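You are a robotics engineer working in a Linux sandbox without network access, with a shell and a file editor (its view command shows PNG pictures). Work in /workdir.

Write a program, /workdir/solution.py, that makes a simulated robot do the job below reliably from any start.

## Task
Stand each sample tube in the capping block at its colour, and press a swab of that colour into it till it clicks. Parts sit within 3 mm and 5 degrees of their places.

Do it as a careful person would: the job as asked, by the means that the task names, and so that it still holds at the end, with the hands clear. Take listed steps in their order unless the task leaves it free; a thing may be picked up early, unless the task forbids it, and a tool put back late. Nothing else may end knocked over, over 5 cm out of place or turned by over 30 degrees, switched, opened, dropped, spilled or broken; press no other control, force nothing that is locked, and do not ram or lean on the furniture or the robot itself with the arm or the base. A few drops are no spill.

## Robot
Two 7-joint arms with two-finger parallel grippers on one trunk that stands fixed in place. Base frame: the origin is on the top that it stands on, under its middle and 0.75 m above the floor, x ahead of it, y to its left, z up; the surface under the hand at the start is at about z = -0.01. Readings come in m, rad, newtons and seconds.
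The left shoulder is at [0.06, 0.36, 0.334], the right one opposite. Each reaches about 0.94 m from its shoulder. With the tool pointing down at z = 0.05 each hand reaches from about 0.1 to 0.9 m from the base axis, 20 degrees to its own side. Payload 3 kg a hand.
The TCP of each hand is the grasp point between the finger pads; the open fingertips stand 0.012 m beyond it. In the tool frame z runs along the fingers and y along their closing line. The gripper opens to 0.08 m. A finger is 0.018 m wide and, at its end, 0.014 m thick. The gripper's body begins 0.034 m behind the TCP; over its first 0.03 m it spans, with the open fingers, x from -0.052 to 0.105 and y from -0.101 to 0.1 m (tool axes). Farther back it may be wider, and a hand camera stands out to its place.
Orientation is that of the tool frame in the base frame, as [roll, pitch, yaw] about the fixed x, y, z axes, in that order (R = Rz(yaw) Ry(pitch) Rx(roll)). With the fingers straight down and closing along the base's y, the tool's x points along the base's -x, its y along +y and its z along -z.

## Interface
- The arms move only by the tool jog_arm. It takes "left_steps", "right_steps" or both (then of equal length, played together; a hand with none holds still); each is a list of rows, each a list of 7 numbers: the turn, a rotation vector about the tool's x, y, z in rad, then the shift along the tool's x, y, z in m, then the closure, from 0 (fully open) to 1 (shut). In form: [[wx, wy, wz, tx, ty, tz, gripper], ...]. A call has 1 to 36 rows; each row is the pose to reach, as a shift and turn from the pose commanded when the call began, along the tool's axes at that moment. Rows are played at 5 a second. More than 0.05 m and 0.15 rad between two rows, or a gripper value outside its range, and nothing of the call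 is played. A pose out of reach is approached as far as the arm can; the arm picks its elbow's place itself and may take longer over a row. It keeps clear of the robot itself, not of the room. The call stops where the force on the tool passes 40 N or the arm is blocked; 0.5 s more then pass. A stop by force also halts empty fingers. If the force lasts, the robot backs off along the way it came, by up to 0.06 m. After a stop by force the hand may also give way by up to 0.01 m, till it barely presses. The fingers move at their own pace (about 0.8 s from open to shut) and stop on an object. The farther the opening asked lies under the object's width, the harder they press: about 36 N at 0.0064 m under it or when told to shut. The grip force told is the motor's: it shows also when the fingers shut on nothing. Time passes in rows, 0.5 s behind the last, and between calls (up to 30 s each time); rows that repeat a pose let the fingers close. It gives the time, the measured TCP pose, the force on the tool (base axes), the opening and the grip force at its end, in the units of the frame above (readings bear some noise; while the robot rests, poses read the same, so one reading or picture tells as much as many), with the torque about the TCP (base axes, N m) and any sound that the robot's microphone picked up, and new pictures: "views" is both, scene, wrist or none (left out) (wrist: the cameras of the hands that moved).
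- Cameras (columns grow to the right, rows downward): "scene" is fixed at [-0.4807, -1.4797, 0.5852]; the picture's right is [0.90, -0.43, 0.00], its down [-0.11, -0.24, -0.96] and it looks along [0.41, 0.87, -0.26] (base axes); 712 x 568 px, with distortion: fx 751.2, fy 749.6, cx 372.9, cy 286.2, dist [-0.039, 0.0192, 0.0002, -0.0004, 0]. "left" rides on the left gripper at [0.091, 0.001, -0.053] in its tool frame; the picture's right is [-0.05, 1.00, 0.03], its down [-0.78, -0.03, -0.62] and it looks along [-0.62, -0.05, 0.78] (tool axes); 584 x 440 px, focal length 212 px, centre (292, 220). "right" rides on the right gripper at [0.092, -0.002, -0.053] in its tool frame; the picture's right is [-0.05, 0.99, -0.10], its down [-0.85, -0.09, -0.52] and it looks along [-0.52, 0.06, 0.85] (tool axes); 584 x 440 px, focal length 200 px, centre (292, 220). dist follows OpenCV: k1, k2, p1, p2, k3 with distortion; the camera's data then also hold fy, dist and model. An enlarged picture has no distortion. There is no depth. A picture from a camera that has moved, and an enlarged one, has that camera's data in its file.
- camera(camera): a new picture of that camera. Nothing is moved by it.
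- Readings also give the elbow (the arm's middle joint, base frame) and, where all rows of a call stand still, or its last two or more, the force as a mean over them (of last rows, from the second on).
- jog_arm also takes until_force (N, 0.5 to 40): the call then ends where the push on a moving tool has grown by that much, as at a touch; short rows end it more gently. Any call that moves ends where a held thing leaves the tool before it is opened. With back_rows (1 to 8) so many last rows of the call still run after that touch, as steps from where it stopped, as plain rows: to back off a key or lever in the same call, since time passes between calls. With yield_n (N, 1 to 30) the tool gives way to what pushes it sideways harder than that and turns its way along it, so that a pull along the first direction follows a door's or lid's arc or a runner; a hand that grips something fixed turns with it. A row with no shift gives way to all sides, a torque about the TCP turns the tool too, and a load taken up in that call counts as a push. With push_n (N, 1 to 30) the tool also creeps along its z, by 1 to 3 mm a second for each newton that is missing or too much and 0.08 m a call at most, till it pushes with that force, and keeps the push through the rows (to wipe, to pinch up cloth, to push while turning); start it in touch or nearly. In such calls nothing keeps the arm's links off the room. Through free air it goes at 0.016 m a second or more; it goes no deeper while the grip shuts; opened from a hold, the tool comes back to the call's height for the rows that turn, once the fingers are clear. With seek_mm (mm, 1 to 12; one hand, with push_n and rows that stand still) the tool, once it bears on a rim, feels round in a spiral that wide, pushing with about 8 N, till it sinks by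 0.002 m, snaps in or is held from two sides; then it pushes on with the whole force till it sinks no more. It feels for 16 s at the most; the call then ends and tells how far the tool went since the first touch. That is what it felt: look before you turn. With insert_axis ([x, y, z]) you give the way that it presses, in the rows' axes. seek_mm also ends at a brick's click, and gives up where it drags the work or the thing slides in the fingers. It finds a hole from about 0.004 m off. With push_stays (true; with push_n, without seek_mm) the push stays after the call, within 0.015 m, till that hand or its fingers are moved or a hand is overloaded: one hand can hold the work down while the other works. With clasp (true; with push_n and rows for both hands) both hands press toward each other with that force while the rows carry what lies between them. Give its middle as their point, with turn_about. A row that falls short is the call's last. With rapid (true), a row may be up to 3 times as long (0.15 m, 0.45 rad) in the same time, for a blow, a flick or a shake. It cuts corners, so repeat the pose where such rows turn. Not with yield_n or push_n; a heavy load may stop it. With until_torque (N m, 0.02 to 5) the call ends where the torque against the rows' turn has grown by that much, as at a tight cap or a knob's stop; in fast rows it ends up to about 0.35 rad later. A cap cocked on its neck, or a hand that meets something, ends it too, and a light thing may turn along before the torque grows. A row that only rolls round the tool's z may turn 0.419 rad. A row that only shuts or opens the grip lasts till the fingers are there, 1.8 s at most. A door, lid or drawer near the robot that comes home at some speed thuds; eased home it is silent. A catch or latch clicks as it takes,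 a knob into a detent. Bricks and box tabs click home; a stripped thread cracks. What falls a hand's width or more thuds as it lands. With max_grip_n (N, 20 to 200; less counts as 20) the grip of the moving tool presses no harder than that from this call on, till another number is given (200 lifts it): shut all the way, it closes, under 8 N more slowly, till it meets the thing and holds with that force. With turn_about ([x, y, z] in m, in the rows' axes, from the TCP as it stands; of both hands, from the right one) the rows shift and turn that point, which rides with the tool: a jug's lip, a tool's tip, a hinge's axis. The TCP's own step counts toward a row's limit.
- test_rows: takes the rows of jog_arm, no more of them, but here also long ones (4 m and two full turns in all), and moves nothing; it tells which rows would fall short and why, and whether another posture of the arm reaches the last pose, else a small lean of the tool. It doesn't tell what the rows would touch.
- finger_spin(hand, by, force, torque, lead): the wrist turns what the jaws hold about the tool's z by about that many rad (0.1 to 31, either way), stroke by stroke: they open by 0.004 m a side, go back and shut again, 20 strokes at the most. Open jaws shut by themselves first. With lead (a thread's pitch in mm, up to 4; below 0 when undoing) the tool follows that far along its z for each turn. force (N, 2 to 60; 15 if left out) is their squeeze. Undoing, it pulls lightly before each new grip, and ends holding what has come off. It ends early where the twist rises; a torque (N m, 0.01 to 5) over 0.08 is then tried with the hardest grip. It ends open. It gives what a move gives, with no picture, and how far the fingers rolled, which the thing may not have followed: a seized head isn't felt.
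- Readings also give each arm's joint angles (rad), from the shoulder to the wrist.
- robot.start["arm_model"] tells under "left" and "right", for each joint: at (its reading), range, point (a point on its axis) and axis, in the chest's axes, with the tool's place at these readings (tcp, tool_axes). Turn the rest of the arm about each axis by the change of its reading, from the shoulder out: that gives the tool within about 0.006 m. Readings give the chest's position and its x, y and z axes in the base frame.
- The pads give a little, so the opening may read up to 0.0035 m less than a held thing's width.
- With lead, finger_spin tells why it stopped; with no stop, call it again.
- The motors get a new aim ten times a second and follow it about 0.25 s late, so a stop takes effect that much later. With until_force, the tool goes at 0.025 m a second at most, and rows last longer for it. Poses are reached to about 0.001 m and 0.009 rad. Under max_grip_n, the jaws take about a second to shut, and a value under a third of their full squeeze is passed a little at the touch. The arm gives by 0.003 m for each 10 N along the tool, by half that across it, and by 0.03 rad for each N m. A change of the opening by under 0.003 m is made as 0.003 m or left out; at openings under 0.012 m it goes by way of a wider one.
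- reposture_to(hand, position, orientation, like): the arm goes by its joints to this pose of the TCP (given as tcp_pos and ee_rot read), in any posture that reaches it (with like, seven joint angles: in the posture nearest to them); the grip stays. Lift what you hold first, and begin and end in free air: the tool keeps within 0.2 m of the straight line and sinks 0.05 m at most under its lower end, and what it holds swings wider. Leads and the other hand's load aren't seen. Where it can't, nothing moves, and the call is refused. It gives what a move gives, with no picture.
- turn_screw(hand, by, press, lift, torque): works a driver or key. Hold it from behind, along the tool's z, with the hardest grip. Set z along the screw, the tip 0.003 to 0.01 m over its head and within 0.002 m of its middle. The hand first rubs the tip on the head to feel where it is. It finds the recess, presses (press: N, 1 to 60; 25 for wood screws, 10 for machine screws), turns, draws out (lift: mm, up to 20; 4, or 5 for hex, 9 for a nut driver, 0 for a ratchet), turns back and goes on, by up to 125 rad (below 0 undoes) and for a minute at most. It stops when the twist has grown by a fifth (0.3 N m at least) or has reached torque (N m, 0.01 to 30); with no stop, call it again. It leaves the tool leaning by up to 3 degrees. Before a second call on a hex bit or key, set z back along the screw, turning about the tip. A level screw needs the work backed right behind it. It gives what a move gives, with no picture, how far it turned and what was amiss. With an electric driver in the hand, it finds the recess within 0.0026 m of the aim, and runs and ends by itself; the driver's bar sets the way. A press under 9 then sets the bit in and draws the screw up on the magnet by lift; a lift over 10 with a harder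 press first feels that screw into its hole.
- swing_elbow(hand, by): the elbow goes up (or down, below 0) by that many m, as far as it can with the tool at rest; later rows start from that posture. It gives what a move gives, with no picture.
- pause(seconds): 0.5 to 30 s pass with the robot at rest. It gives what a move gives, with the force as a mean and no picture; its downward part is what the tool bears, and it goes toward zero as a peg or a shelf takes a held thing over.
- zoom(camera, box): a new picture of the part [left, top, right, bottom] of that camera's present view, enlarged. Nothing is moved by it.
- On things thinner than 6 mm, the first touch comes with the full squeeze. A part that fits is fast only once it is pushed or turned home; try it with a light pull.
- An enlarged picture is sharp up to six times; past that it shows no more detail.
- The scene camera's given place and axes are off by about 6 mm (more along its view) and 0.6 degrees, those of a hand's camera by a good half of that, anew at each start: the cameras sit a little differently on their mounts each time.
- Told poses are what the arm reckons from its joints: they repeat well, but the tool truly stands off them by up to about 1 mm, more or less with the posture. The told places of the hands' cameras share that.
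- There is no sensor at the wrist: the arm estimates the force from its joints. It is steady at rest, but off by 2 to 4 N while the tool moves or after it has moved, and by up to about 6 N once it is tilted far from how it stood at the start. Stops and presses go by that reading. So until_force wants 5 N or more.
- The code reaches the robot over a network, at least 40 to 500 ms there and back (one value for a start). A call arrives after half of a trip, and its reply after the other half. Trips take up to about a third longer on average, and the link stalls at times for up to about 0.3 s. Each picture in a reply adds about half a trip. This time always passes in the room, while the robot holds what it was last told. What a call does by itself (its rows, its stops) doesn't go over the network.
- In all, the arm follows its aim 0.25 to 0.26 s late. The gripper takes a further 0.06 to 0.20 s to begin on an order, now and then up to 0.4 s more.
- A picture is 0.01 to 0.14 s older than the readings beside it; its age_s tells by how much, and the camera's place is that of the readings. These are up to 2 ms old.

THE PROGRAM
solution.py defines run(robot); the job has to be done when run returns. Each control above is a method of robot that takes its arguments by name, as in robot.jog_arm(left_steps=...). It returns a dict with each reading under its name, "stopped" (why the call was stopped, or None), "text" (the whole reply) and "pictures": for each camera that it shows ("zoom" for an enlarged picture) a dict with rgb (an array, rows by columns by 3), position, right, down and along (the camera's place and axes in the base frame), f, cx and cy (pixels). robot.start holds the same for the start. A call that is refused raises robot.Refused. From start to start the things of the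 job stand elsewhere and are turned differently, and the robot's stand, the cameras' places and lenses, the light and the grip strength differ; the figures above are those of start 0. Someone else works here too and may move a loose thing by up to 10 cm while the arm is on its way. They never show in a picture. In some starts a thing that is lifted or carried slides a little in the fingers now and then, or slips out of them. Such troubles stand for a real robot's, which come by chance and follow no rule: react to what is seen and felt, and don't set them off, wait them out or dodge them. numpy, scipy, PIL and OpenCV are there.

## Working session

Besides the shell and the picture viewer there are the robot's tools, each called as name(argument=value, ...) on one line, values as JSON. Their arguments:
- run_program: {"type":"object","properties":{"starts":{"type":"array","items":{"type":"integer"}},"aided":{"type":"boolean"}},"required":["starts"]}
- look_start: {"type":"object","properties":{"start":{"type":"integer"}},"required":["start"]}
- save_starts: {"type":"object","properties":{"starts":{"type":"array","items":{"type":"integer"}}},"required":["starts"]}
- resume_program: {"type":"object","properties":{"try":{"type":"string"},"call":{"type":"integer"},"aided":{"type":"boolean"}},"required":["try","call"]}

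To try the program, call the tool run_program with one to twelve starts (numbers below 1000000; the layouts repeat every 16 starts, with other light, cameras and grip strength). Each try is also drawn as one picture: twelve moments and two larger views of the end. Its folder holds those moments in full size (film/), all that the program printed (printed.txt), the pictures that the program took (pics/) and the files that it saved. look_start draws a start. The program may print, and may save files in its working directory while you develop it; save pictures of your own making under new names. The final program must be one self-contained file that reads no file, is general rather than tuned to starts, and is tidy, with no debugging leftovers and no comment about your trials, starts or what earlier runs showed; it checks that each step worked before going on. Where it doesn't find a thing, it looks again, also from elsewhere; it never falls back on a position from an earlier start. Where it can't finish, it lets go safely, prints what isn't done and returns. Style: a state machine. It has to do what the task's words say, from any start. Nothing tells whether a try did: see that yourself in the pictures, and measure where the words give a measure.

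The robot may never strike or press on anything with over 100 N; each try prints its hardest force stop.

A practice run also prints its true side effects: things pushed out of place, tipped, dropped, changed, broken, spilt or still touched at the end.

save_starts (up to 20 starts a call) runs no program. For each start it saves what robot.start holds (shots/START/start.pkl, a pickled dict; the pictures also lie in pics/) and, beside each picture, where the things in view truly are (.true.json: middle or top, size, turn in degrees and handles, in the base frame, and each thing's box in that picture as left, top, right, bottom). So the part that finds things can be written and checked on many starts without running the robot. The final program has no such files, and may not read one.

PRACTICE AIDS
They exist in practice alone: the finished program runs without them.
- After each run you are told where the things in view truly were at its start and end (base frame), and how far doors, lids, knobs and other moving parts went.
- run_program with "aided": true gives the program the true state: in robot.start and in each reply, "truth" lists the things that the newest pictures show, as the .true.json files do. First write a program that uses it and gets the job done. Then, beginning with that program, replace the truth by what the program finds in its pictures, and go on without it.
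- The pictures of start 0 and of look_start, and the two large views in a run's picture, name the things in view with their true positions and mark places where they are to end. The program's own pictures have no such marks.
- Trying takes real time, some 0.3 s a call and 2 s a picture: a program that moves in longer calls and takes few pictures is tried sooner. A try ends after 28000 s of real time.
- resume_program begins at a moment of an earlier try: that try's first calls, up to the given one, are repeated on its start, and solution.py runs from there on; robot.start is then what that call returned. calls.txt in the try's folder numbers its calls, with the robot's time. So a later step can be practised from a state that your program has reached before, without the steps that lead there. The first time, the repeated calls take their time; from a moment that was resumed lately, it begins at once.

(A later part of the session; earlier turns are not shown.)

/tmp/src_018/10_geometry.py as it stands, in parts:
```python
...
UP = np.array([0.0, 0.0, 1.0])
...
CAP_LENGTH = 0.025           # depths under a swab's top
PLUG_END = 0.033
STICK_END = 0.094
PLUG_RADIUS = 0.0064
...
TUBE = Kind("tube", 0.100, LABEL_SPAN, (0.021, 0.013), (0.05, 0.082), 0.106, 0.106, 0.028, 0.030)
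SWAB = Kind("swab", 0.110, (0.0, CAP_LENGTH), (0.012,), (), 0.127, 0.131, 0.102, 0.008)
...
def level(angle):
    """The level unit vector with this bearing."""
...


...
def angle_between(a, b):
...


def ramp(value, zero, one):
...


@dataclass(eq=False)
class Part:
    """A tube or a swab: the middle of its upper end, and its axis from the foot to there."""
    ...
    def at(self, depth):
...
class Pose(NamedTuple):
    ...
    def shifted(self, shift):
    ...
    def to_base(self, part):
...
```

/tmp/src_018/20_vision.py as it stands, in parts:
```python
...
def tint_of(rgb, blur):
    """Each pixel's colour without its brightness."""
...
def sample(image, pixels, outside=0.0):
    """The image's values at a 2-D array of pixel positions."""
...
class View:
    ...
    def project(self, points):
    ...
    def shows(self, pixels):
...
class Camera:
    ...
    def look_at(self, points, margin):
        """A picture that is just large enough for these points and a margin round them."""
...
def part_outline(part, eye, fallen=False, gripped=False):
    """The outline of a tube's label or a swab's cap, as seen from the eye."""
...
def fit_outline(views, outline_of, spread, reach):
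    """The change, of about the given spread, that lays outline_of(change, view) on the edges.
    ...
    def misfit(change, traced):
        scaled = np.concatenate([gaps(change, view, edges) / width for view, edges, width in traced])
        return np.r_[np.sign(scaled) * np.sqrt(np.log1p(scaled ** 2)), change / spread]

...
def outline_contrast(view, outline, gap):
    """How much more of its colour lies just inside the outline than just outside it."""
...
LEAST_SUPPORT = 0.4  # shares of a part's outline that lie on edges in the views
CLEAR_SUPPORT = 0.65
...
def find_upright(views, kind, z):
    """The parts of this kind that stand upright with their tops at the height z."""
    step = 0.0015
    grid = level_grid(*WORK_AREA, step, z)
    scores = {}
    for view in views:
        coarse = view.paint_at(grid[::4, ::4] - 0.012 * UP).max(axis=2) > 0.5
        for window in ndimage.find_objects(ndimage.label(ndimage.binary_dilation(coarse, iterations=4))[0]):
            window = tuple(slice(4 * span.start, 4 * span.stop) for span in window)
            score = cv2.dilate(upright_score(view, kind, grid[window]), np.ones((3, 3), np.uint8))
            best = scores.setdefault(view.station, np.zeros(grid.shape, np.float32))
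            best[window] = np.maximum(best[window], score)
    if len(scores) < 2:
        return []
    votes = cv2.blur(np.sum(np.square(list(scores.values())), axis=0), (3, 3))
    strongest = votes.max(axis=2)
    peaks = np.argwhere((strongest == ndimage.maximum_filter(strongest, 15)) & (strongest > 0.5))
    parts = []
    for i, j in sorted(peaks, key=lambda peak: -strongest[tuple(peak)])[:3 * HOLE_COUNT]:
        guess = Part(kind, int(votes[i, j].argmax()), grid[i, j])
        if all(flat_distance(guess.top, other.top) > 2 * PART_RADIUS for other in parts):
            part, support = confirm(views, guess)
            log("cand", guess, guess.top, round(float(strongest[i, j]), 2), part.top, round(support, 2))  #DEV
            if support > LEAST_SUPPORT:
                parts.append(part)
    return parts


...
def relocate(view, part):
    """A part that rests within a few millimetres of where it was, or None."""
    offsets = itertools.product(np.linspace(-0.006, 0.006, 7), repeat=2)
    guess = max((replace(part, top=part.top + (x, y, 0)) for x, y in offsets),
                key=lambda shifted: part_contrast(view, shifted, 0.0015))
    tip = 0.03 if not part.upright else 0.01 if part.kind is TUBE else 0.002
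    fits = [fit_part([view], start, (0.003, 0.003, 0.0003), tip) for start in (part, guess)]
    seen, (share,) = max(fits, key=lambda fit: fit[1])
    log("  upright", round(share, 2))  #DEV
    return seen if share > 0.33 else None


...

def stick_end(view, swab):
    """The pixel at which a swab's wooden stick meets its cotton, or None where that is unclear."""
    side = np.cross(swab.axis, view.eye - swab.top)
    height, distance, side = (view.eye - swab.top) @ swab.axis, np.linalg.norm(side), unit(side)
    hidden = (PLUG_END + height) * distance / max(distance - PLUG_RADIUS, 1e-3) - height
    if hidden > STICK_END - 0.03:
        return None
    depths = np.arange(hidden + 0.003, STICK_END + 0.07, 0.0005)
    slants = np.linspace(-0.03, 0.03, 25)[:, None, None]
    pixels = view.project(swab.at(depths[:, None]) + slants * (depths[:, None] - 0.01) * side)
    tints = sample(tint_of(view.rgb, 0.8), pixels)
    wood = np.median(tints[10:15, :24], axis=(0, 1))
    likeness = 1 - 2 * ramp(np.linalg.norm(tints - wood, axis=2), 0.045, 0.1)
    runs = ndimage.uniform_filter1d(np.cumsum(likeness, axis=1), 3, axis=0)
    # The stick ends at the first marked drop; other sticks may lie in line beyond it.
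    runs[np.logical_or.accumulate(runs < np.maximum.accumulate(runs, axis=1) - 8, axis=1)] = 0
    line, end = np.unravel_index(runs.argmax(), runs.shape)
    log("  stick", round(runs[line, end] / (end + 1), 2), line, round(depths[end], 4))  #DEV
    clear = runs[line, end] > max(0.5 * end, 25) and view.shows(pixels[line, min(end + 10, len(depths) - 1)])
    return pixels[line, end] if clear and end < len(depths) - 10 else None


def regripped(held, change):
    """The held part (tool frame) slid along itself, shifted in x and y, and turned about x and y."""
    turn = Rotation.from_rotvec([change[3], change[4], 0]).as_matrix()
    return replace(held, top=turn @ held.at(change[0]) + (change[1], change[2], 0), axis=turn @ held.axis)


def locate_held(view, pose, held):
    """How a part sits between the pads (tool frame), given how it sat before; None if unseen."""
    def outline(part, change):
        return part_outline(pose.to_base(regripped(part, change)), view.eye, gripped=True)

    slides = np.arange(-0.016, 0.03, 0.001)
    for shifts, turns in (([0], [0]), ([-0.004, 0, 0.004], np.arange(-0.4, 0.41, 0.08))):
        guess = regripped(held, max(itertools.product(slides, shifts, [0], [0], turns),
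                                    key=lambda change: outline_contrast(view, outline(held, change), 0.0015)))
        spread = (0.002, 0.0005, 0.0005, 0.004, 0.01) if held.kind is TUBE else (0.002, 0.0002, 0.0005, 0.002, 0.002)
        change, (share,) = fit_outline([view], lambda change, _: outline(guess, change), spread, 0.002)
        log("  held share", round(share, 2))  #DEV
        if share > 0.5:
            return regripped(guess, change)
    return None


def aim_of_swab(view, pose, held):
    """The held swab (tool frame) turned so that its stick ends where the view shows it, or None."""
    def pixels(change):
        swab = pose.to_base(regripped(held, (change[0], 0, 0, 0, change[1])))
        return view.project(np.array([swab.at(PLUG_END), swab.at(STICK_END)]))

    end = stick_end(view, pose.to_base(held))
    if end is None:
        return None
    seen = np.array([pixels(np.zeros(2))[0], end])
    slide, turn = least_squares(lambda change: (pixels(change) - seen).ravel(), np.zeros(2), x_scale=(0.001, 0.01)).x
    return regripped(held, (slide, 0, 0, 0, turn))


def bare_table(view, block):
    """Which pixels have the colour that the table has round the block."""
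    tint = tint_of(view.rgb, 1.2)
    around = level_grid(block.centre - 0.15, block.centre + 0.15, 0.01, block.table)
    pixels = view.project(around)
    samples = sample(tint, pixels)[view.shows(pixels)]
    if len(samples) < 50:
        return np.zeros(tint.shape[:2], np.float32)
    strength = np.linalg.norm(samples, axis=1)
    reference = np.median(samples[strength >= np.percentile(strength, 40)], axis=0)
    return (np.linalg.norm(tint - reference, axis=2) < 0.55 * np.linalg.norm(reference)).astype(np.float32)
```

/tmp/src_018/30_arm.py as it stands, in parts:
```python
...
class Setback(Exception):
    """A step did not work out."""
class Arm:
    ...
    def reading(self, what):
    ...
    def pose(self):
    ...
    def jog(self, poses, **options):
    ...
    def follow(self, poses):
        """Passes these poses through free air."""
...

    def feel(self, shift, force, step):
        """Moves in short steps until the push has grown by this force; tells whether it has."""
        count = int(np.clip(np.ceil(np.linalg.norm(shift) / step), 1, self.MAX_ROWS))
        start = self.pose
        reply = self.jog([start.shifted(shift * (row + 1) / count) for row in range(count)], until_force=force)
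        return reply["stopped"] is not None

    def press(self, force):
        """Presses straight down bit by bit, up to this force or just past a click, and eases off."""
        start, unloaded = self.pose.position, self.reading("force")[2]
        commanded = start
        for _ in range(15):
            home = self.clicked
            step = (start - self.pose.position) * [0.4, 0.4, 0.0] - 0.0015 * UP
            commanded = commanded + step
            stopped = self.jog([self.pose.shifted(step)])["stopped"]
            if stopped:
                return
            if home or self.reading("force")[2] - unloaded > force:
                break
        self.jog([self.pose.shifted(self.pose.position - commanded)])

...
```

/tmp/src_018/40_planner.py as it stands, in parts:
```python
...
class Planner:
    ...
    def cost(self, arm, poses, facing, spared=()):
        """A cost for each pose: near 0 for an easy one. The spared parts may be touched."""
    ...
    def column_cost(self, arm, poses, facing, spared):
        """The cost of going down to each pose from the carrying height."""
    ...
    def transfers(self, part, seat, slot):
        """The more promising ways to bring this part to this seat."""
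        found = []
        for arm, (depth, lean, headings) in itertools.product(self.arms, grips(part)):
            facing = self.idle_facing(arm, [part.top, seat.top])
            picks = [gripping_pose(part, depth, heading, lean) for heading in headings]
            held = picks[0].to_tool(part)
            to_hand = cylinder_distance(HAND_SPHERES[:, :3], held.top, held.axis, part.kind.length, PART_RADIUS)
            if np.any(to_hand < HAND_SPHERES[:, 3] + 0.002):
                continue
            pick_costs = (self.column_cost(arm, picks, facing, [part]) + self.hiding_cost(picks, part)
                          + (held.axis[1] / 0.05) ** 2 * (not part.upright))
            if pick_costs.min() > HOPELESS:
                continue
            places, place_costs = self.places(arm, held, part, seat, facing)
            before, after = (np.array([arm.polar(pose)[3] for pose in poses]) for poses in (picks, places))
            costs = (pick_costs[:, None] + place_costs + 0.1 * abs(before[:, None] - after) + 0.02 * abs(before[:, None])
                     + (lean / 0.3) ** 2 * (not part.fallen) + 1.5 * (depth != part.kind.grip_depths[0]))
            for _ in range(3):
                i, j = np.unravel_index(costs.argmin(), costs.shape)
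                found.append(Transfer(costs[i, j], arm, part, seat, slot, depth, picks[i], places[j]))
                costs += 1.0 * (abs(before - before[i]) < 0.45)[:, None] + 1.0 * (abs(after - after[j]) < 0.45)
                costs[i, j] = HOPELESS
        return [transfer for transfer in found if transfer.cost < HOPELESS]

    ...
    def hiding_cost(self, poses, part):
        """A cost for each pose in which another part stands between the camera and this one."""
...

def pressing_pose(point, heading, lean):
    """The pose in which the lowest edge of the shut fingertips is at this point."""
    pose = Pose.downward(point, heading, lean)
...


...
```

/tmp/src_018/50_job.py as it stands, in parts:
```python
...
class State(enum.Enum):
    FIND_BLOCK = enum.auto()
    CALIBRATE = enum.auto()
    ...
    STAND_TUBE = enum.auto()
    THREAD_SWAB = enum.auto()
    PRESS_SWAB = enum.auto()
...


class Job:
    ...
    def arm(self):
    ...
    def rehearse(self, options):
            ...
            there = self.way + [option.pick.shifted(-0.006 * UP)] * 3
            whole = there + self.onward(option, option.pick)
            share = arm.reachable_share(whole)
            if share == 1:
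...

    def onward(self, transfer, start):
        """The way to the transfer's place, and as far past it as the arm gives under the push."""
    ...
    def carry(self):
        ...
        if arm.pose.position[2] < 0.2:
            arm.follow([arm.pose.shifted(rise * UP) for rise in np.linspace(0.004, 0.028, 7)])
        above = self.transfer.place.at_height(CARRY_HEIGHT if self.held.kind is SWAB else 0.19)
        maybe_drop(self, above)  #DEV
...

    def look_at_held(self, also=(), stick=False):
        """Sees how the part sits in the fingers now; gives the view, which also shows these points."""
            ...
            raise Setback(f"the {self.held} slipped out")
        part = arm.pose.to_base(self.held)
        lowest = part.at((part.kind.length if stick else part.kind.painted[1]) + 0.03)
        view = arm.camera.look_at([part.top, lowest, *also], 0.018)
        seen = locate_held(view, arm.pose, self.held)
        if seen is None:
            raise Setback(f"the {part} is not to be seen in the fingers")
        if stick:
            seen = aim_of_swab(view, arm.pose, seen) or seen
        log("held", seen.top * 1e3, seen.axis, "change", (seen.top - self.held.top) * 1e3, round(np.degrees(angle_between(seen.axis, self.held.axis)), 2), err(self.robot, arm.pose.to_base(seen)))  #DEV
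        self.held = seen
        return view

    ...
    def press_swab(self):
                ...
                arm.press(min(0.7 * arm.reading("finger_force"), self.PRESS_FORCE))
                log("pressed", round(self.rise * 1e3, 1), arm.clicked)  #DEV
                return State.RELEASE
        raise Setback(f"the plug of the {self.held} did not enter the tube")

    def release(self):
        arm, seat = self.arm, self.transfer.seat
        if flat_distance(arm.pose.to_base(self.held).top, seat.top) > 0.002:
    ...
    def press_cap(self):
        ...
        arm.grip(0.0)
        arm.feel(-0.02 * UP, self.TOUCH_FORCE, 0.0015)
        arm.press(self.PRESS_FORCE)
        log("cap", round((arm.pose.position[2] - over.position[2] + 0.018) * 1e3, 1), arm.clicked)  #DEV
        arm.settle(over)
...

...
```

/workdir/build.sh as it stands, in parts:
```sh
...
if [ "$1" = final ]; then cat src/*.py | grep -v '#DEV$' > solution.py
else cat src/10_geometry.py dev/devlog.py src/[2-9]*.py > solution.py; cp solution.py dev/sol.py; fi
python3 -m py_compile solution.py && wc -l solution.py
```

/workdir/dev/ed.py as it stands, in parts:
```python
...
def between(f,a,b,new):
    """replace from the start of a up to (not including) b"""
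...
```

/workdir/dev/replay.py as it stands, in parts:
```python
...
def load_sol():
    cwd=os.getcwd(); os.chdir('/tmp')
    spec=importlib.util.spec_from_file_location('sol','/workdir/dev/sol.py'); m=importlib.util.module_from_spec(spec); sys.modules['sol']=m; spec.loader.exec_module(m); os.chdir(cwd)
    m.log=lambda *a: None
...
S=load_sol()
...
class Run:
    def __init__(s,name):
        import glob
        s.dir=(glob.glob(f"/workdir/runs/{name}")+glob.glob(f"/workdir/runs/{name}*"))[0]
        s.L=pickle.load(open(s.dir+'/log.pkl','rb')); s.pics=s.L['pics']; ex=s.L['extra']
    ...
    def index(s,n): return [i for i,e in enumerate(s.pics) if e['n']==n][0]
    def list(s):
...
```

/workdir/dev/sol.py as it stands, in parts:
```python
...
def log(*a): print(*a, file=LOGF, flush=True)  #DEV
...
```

```bash
cd /workdir && python3 - <<'E'
import sys; sys.path.insert(0,'dev'); from ed import *
sub('10_geometry.py','''@dataclass(eq=False)''','''def softened(residuals):
    """Residuals for a least-squares fit in which the large ones count for little."""
    return np.sign(residuals) * np.sqrt(np.log1p(np.square(residuals)))


@dataclass(eq=False)''')
sub('20_vision.py','np.r_[np.sign(scaled) * np.sqrt(np.log1p(scaled ** 2)), change / spread]','np.r_[softened(scaled), change / spread]')
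sub('20_vision.py','            if support > LEAST_SUPPORT:\n                parts','            if support > (LEAST_SUPPORT if kind is TUBE else CLEAR_SUPPORT):\n                parts')
sub('20_vision.py','return seen if share > 0.33 else None','return seen if share > LEAST_SUPPORT else None')
between('20_vision.py','def stick_end(','def regripped(','''def stick_end(view, swab, depth):
    """The pixel at which a swab's stick, followed from this depth on, meets its cotton; None if unclear."""
    root, start, expected = view.project(swab.at(np.array([[CAP_LENGTH / 2], [depth], [STICK_END]])))
    line = start + np.linspace(0, 3, 330)[:, None] * (expected - start)
    pixels = line + np.linspace(-0.07, 0.07, 29)[:, None, None] * (line - root)[:, ::-1] * [1, -1]
    tints = sample(tint_of(view.rgb, 0.8), pixels)
    wood = np.median(tints[12:17, :28], axis=(0, 1))
    likeness = 1 - 2 * ramp(np.linalg.norm(tints - wood, axis=2), 0.045, 0.1)
    runs = ndimage.uniform_filter1d(np.cumsum(likeness, axis=1), 3, axis=0)
    # The stick ends at the first marked drop; other sticks may lie in line beyond it.
    runs[np.logical_or.accumulate(runs < np.maximum.accumulate(runs, axis=1) - 6, axis=1)] = 0
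    slant, end = np.unravel_index(runs.argmax(), runs.shape)
    log("  stick", round(runs[slant, end] / (end + 1), 2), slant, end)  #DEV
    clear = runs[slant, end] > max(0.5 * end, 30) and end + 8 < len(line) and view.shows(pixels[slant, end + 8])
    return pixels[slant, end] if clear else None


''')
between('20_vision.py','def locate_held(','def bare_table(','''def locate_held(view, pose, held):
    """How a part sits between the pads (tool frame), given how it sat before; None if unseen."""
    def outline(part):
        return part_outline(pose.to_base(part), view.eye, gripped=True)

    def fit(slides, shifts, turns):
        guess = max((regripped(held, change) for change in itertools.product(slides, shifts, [0], [0], turns)),
                    key=lambda part: outline_contrast(view, outline(part), 0.0015))
        spread = (0.002, 0.0005, 0.0005, 0.004, 0.01) if held.kind is TUBE else (0.002, 0.0002, 0.0005, 0.002, 0.002)
        change, (share,) = fit_outline([view], lambda change, _: outline(regripped(guess, change)), spread, 0.002)
        return regripped(guess, change), share

    slides = np.arange(-0.016, 0.03, 0.001)
    seen, share = max(fit([0], [0], [0]), fit(slides, [0], [0]), key=lambda found: found[1])
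    log("  held share", round(share, 2))  #DEV
    if share < 0.5:
        seen, share = fit(slides, [-0.004, 0, 0.004], np.arange(-0.4, 0.41, 0.08))
        log("  held share", round(share, 2))  #DEV
    return seen if share >= 0.5 else None


def aim_of_swab(view, pose, held):
    """The held swab (tool frame) turned so that its stick ends where the view shows it.

    Gives the swab as it is where its cap hides the stick, and None where the stick is unclear.
    """
    def pixels(change, depths=(PLUG_END, STICK_END)):
        return view.project(pose.to_base(regripped(held, (change[0], 0, 0, 0, change[1]))).at(np.c_[list(depths)]))

    swab = pose.to_base(held)
    offset = view.eye - swab.top
    height, distance = offset @ swab.axis, np.linalg.norm(np.cross(swab.axis, offset))
    hidden = (PLUG_END + height) * distance / max(distance - PLUG_RADIUS, 1e-3) - height
    if hidden > STICK_END - 0.03:
        return held
    end = stick_end(view, swab, max(hidden, PLUG_END) + 0.003)
    if end is None:
        return None
    plug, near, far = pixels((0, 0), (PLUG_END, STICK_END, STICK_END + 0.005))

    def misfit(change):
        return np.r_[((pixels(change) - [plug, end]) / [[1], [np.linalg.norm(far - near)]]).ravel(),
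                     softened(change[1] / 0.05)]

    slide, turn = least_squares(misfit, np.zeros(2), x_scale=(0.001, 0.01)).x
    return regripped(held, (slide, 0, 0, 0, turn))


''')
between('50_job.py','''        part = arm.pose.to_base(self.held)
        lowest =''','''        log("held"''','''        part = arm.pose.to_base(self.held)
        points = [part.top, part.at((part.kind.length if stick else part.kind.painted[1]) + 0.03), *also]
        view = arm.camera.look_at(points, 0.018)
        seen = locate_held(view, arm.pose, self.held)
        if seen and stick:
            unchanged = np.linalg.norm(seen.foot - self.held.foot) < self.TOLERANCE
            seen = (aim_of_swab(view, arm.pose, seen) or aim_of_swab(arm.camera.look_at(points, 0.05), arm.pose, seen)
                    or (seen if unchanged else None))
        if seen is None:
            raise Setback(f"the {part} is not to be seen in the fingers")
''')
# withdrawal along the axis
sub('40_planner.py','''def pressing_pose(''','''def way_out(part):
    """The shift that frees a part: a slanting one is drawn out along itself."""
    if part.upright or part.axis[2] < 0.25:
        return 0.028 * UP
    return (0.035 if part.kind is TUBE else part.kind.length - CAP_LENGTH) * part.axis


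def pressing_pose(''')
sub('40_planner.py','''                          + (held.axis[1] / 0.05) ** 2 * (not part.upright))
''',''')
            if not part.upright:
                freed = [pick.shifted(way_out(part)) for pick in picks]
                pick_costs = np.maximum(pick_costs, self.cost(arm, freed, facing, [part])) + (held.axis[1] / 0.05) ** 2
''')
sub('40_planner.py','''            pick_costs = (self.column_cost(arm, picks, facing, [part]) + self.hiding_cost(picks, part)
)
''','''            pick_costs = self.column_cost(arm, picks, facing, [part]) + self.hiding_cost(picks, part)
''')
sub('50_job.py','''            whole = there + self.onward(option, option.pick)
''','''            whole = there + self.onward(option, option.pick.shifted(way_out(option.part)))
''')
sub('50_job.py','''            arm.follow([arm.pose.shifted(rise * UP) for rise in np.linspace(0.004, 0.028, 7)])
''','''            arm.ease(way_out(arm.pose.to_base(self.held)))
''')
sub('30_arm.py','''    def feel(self, shift, force, step):
        """Moves in short steps until the push has grown by this force; tells whether it has."""
        count = int(np.clip(np.ceil(np.linalg.norm(shift) / step), 1, self.MAX_ROWS))
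        start = self.pose
        reply = self.jog([start.shifted(shift * (row + 1) / count) for row in range(count)], until_force=force)
        return reply["stopped"] is not None
''','''    def line(self, shift, step):
        count = int(np.clip(np.ceil(np.linalg.norm(shift) / step), 1, self.MAX_ROWS))
        start = self.pose
        return [start.shifted(shift * (row + 1) / count) for row in range(count)]

    def ease(self, shift):
        self.follow(self.line(shift, 0.004))

    def feel(self, shift, force, step):
        """Moves in short steps until the push has grown by this force; tells whether it has."""
        return self.jog(self.line(shift, step), until_force=force)["stopped"] is not None
''')
sub('30_arm.py','''            if home or self.reading("force")[2] - unloaded > force:
''','''            if home or self.reading("force")[2] - unloaded > force or start[2] - self.pose.position[2] > 0.007:
''')
between('50_job.py','''                log("pressed"''','''        raise Setback(f"the plug of''','''                log("pressed", round(self.rise * 1e3, 1), arm.clicked)  #DEV
                if not arm.clicked:
                    self.look_at_held()
                if arm.clicked or abs(self.rise) < SWAB.engagement - 0.003:
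                    return State.RELEASE
''')
sub('50_job.py','''        arm.feel(-0.02 * UP, self.TOUCH_FORCE, 0.0015)
        arm.press(self.PRESS_FORCE)
''','''        if arm.feel(-0.024 * UP, self.TOUCH_FORCE, 0.0015):
            arm.press(self.PRESS_FORCE)
''')
E
./build.sh dev
cat > dev/t_held.py <<'E'
"""replays the held looks from the snapshots"""
import sys,re,glob,time; sys.path.insert(0,'/workdir/dev')
from replay import *
K=dict(tube=S.TUBE,swab=S.SWAB); un=lambda p: S.Part(K[p[0]],p[1],np.array(p[2]),np.array(p[3]))
msgs=[]; S.log=lambda *a: msgs.append(' '.join(map(str,a[1:])))
E=[]
for name in sys.argv[1:]:
  for d in sorted(glob.glob(f'/workdir/runs/{name}*')):
    r=Run(d.split('/')[-1])
    for sn in r.L['extra']['snaps']:
        if sn['state']!='THREAD_SWAB': continue
        try: i=r.index(sn['n']+1)
        except IndexError: continue
        P=r.pose(i); v=r.view(i); e=r.pics[i]; held=un(sn['held']); msgs.clear()
        T=[t for t in e['truth'] or [] if 'capped' in t['name']]
        if not T: continue
        t=min(T,key=lambda t:np.linalg.norm(np.array(t['centre'])+[0,0,.05]-P.position))
        h=S.locate_held(v,P,held); g=h and S.aim_of_swab(v,P,h)
        if g:
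            err=(P.to_base(g).at(0.055)-t['centre'])*1e3; err=np.array([err@S.level(P.heading),err@P.axes[:,1],err[2]]); E.append(np.r_[err,np.degrees(S.angle_between(g.axis,held.axis))])
        if not g or abs(err).max()>2.2 or E[-1][3]>2: print(d[-11:],e['n'],'lean',round(P.lean,2),'true tilt',t['tilt'],g and E[-1].round(1),msgs)
E=np.array(E); print(len(E),np.median(E,0).round(2),np.percentile(abs(E),95,axis=0).round(2))
E
time python3 dev/t_held.py 015 016 017 018
```

```text
1916 solution.py
/015_start8 303 lean 0.14 true tilt 0 [ 3.7 -0.2 -1.2  3.9] ['0.96', '0.92 15 96']
018_start37 531 lean 0.91 true tilt 0 [ 9.3  0.7 -0.2 14.9] ['0.26', '0.61', '0.87 15 128']
018_start37 534 lean 0.72 true tilt 11 [ 4.   0.7 -1.7  3.9] ['0.65', '1.0 12 124']
018_start37 537 lean 0.91 true tilt 0 [-0.7  0.2 -2.4  0.3] ['0.61', '0.98 14 107']
018_start37 856 lean 0.0 true tilt 47 None ['0.13', '0.39']
018_start37 859 lean 0.01 true tilt 48 None ['0.13', '0.43']
018_start37 862 lean 0.01 true tilt 48 None ['0.17', '0.35']
018_start37 923 lean -0.42 true tilt 22 None ['0.78', '0.85 9 252']
018_start37 1026 lean 0.9 true tilt 3 [-2.6  0.  -3.   0.8] ['0.52', '1.0 15 103']
159 [-0.41  0.06  0.13  0.54] [1.32 0.78 1.54 0.98]
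real	0m30.295s
user	0m28.037s
sys	0m1.207s
```

```bash
cd /workdir && wc -l src/*.py dev/devlog.py && cat build.sh && cat dev/devlog.py
```

```text
  195 src/10_geometry.py
  592 src/20_vision.py
  228 src/30_arm.py
  295 src/40_planner.py
  557 src/50_job.py
   49 dev/devlog.py
 1916 total
#!/bin/bash
# ./build.sh dev | final
cd /workdir
if [ "$1" = final ]; then cat src/*.py | grep -v '#DEV$' > solution.py
else cat src/10_geometry.py dev/devlog.py src/[2-9]*.py > solution.py; cp solution.py dev/sol.py; fi
python3 -m py_compile solution.py && wc -l solution.py
np.set_printoptions(precision=4, suppress=True, linewidth=200, legacy="1.25")  #DEV
import pickle, time  #DEV
def log(*a): print(*a, file=LOGF, flush=True)  #DEV
LOGF = open("log.txt", "w")  #DEV
class Spy:  #DEV
    def __init__(s, robot): s._r = robot; s.start = robot.start; s.Refused = robot.Refused; s.n = 0; s.pics = []; s.truth = robot.start.get("truth"); s.last = robot.start  #DEV
    def __getattr__(s, name):  #DEV
        def call(**kw):  #DEV
            r = getattr(s._r, name)(**kw); s.n += 1  #DEV
            if name == "zoom": s.truth = r.get("truth"); s.pics.append(dict(n=s.n, cam=kw["camera"], pic=r["pictures"]["zoom"], truth=s.truth, state=getattr(s, "_state", None), last={k: v for k, v in s.last.items() if k.startswith(kw["camera"])})); log("  #", s.n, "zoom", kw)  #DEV
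            elif name != "test_rows":  #DEV
                s.last = r; h = kw.get("hand") or ("left" if "left_steps" in kw else "right")  #DEV
                log("  #", s.n, name, h, r["clock"], r[h + "_tcp_pos"], "q", r[h + "_joint angles"], "F", r[h + "_force"], "w", r[h + "_grip_width"], r[h + "_finger_force"], {k: v for k, v in kw.items() if "steps" not in k}, [(k, v) for k, v in r.items() if k not in s.start and "allow" not in k and "mean" not in k and "head" not in k])  #DEV
            return r  #DEV
        if name.startswith("_"): raise AttributeError(name)  #DEV
        return call  #DEV
    def save(s):  #DEV
        for e in s.pics: e["pic"] = dict(e["pic"], rgb=cv2.imencode(".png", e["pic"]["rgb"])[1])  #DEV
        pickle.dump(dict(start=s.start, pics=s.pics, extra=EXTRA), open("log.pkl", "wb"))  #DEV
EXTRA = {}  #DEV
def err(robot, p):  #DEV
    T = [t for t in (robot.truth or []) if t["name"].endswith(p.kind.name) and t["name"].startswith(COLOURS[p.colour])]  #DEV
    if not T: return ""  #DEV
    c = p.at(p.kind.length / 2); t = min(T, key=lambda t: np.linalg.norm(c - t["centre"]))  #DEV
    return f"ERR {np.round((c - t['centre']) * 1e3, 1)} tilt {np.degrees(p.tilt):.1f}/{t['tilt']}"  #DEV
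def plain(p): return p and (p.kind.name, p.colour, p.top.tolist(), p.axis.tolist())  #DEV
def snapshot(job, state):  #DEV
    t = job.transfer  #DEV
    EXTRA.setdefault("snaps", []).append(dict(n=job.robot.n, state=state.name, block=job.block and (job.block.centre.tolist(), float(job.block.yaw), job.block.colours), loose=[plain(p) for p in job.loose], racked={k.name: [t.tolist() for t in v] for k, v in job.racked.items()}, nroom=len(EXTRA.get("rooms", [])), seated=[(k.name, s, plain(p)) for (k, s), p in job.seated.items()], held=plain(job.held), arms={a.name: (a.camera.turn.tolist(), a.camera.shift.tolist(), float(a.first_bearing), a.opening) for a in job.arms}, transfer=t and (t.arm.name, plain(t.part), plain(t.seat), t.slot, t.depth, [x.tolist() for x in t.pick], [x.tolist() for x in t.place])))  #DEV
RESUME = None  #DEV
DROPS = {"random": 1}  #DEV
def restore(job, state):  #DEV
    if not RESUME: return state  #DEV
    import base64, zlib  #DEV
    d = pickle.loads(zlib.decompress(base64.b64decode(RESUME))); K = dict(tube=TUBE, swab=SWAB)  #DEV
    un = lambda p: p and Part(K[p[0]], p[1], np.array(p[2]), np.array(p[3]))  #DEV
    job.block = Block(np.array(d["block"][0]), *d["block"][1:]); job.calibrated = True; job.loose = [un(p) for p in d["loose"]]; job.seated = {(K[k], s): un(p) for k, s, p in d["seated"]}; job.held = un(d["held"])  #DEV
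    job.racked = {K[k]: [np.array(t) for t in v] for k, v in d["racked"].items()}; job.planner.parts = job.loose + list(job.seated.values())  #DEV
    for a in job.arms: t, s, a.first_bearing, a.opening = d["arms"][a.name]; a.camera.turn, a.camera.shift = np.array(t), np.array(s); EXTRA[a.name] = (a.camera.turn, a.camera.shift, tuple(job.block))  #DEV
    if d["room"] is not None: job.planner.room = Room([], job.block); job.planner.room.heights = np.array(d["room"]); job.planner.room.trim([]); EXTRA["rooms"] = [job.planner.room.heights]  #DEV
    t = d["transfer"]  #DEV
    if t: job.transfer = Transfer(0, job.arms[t[0] == "right"], next((p for p in job.loose if plain(p) == t[1]), un(t[1])), un(t[2]), t[3], t[4], Pose(*map(np.array, t[5])), Pose(*map(np.array, t[6])))  #DEV
    return State[d["state"]]  #DEV
def maybe_drop(job, above):  #DEV
    job.carries = getattr(job, "carries", 0) + 1  #DEV
    if DROPS.pop("random", None):  #DEV
        g = np.random.default_rng(int(job.robot.start["pictures"]["scene"]["rgb"].sum())); DROPS.update({k: (g.uniform(0.02, 0.2) if g.random() < 0.5 else g.uniform(0.2, 1.0)) for k in (0, 2, 4, 6, 8, 10)}); log("DROPS", DROPS)  #DEV
    if len(job.seated) in DROPS:  #DEV
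        way = job.planner.route(job.arm, job.arm.pose, above, CARRY_HEIGHT); job.arm.travel(way[:int(len(way) * DROPS.pop(len(job.seated)))]); job.arm.grip(WORK_OPENING); raise Setback("test drop")  #DEV
```

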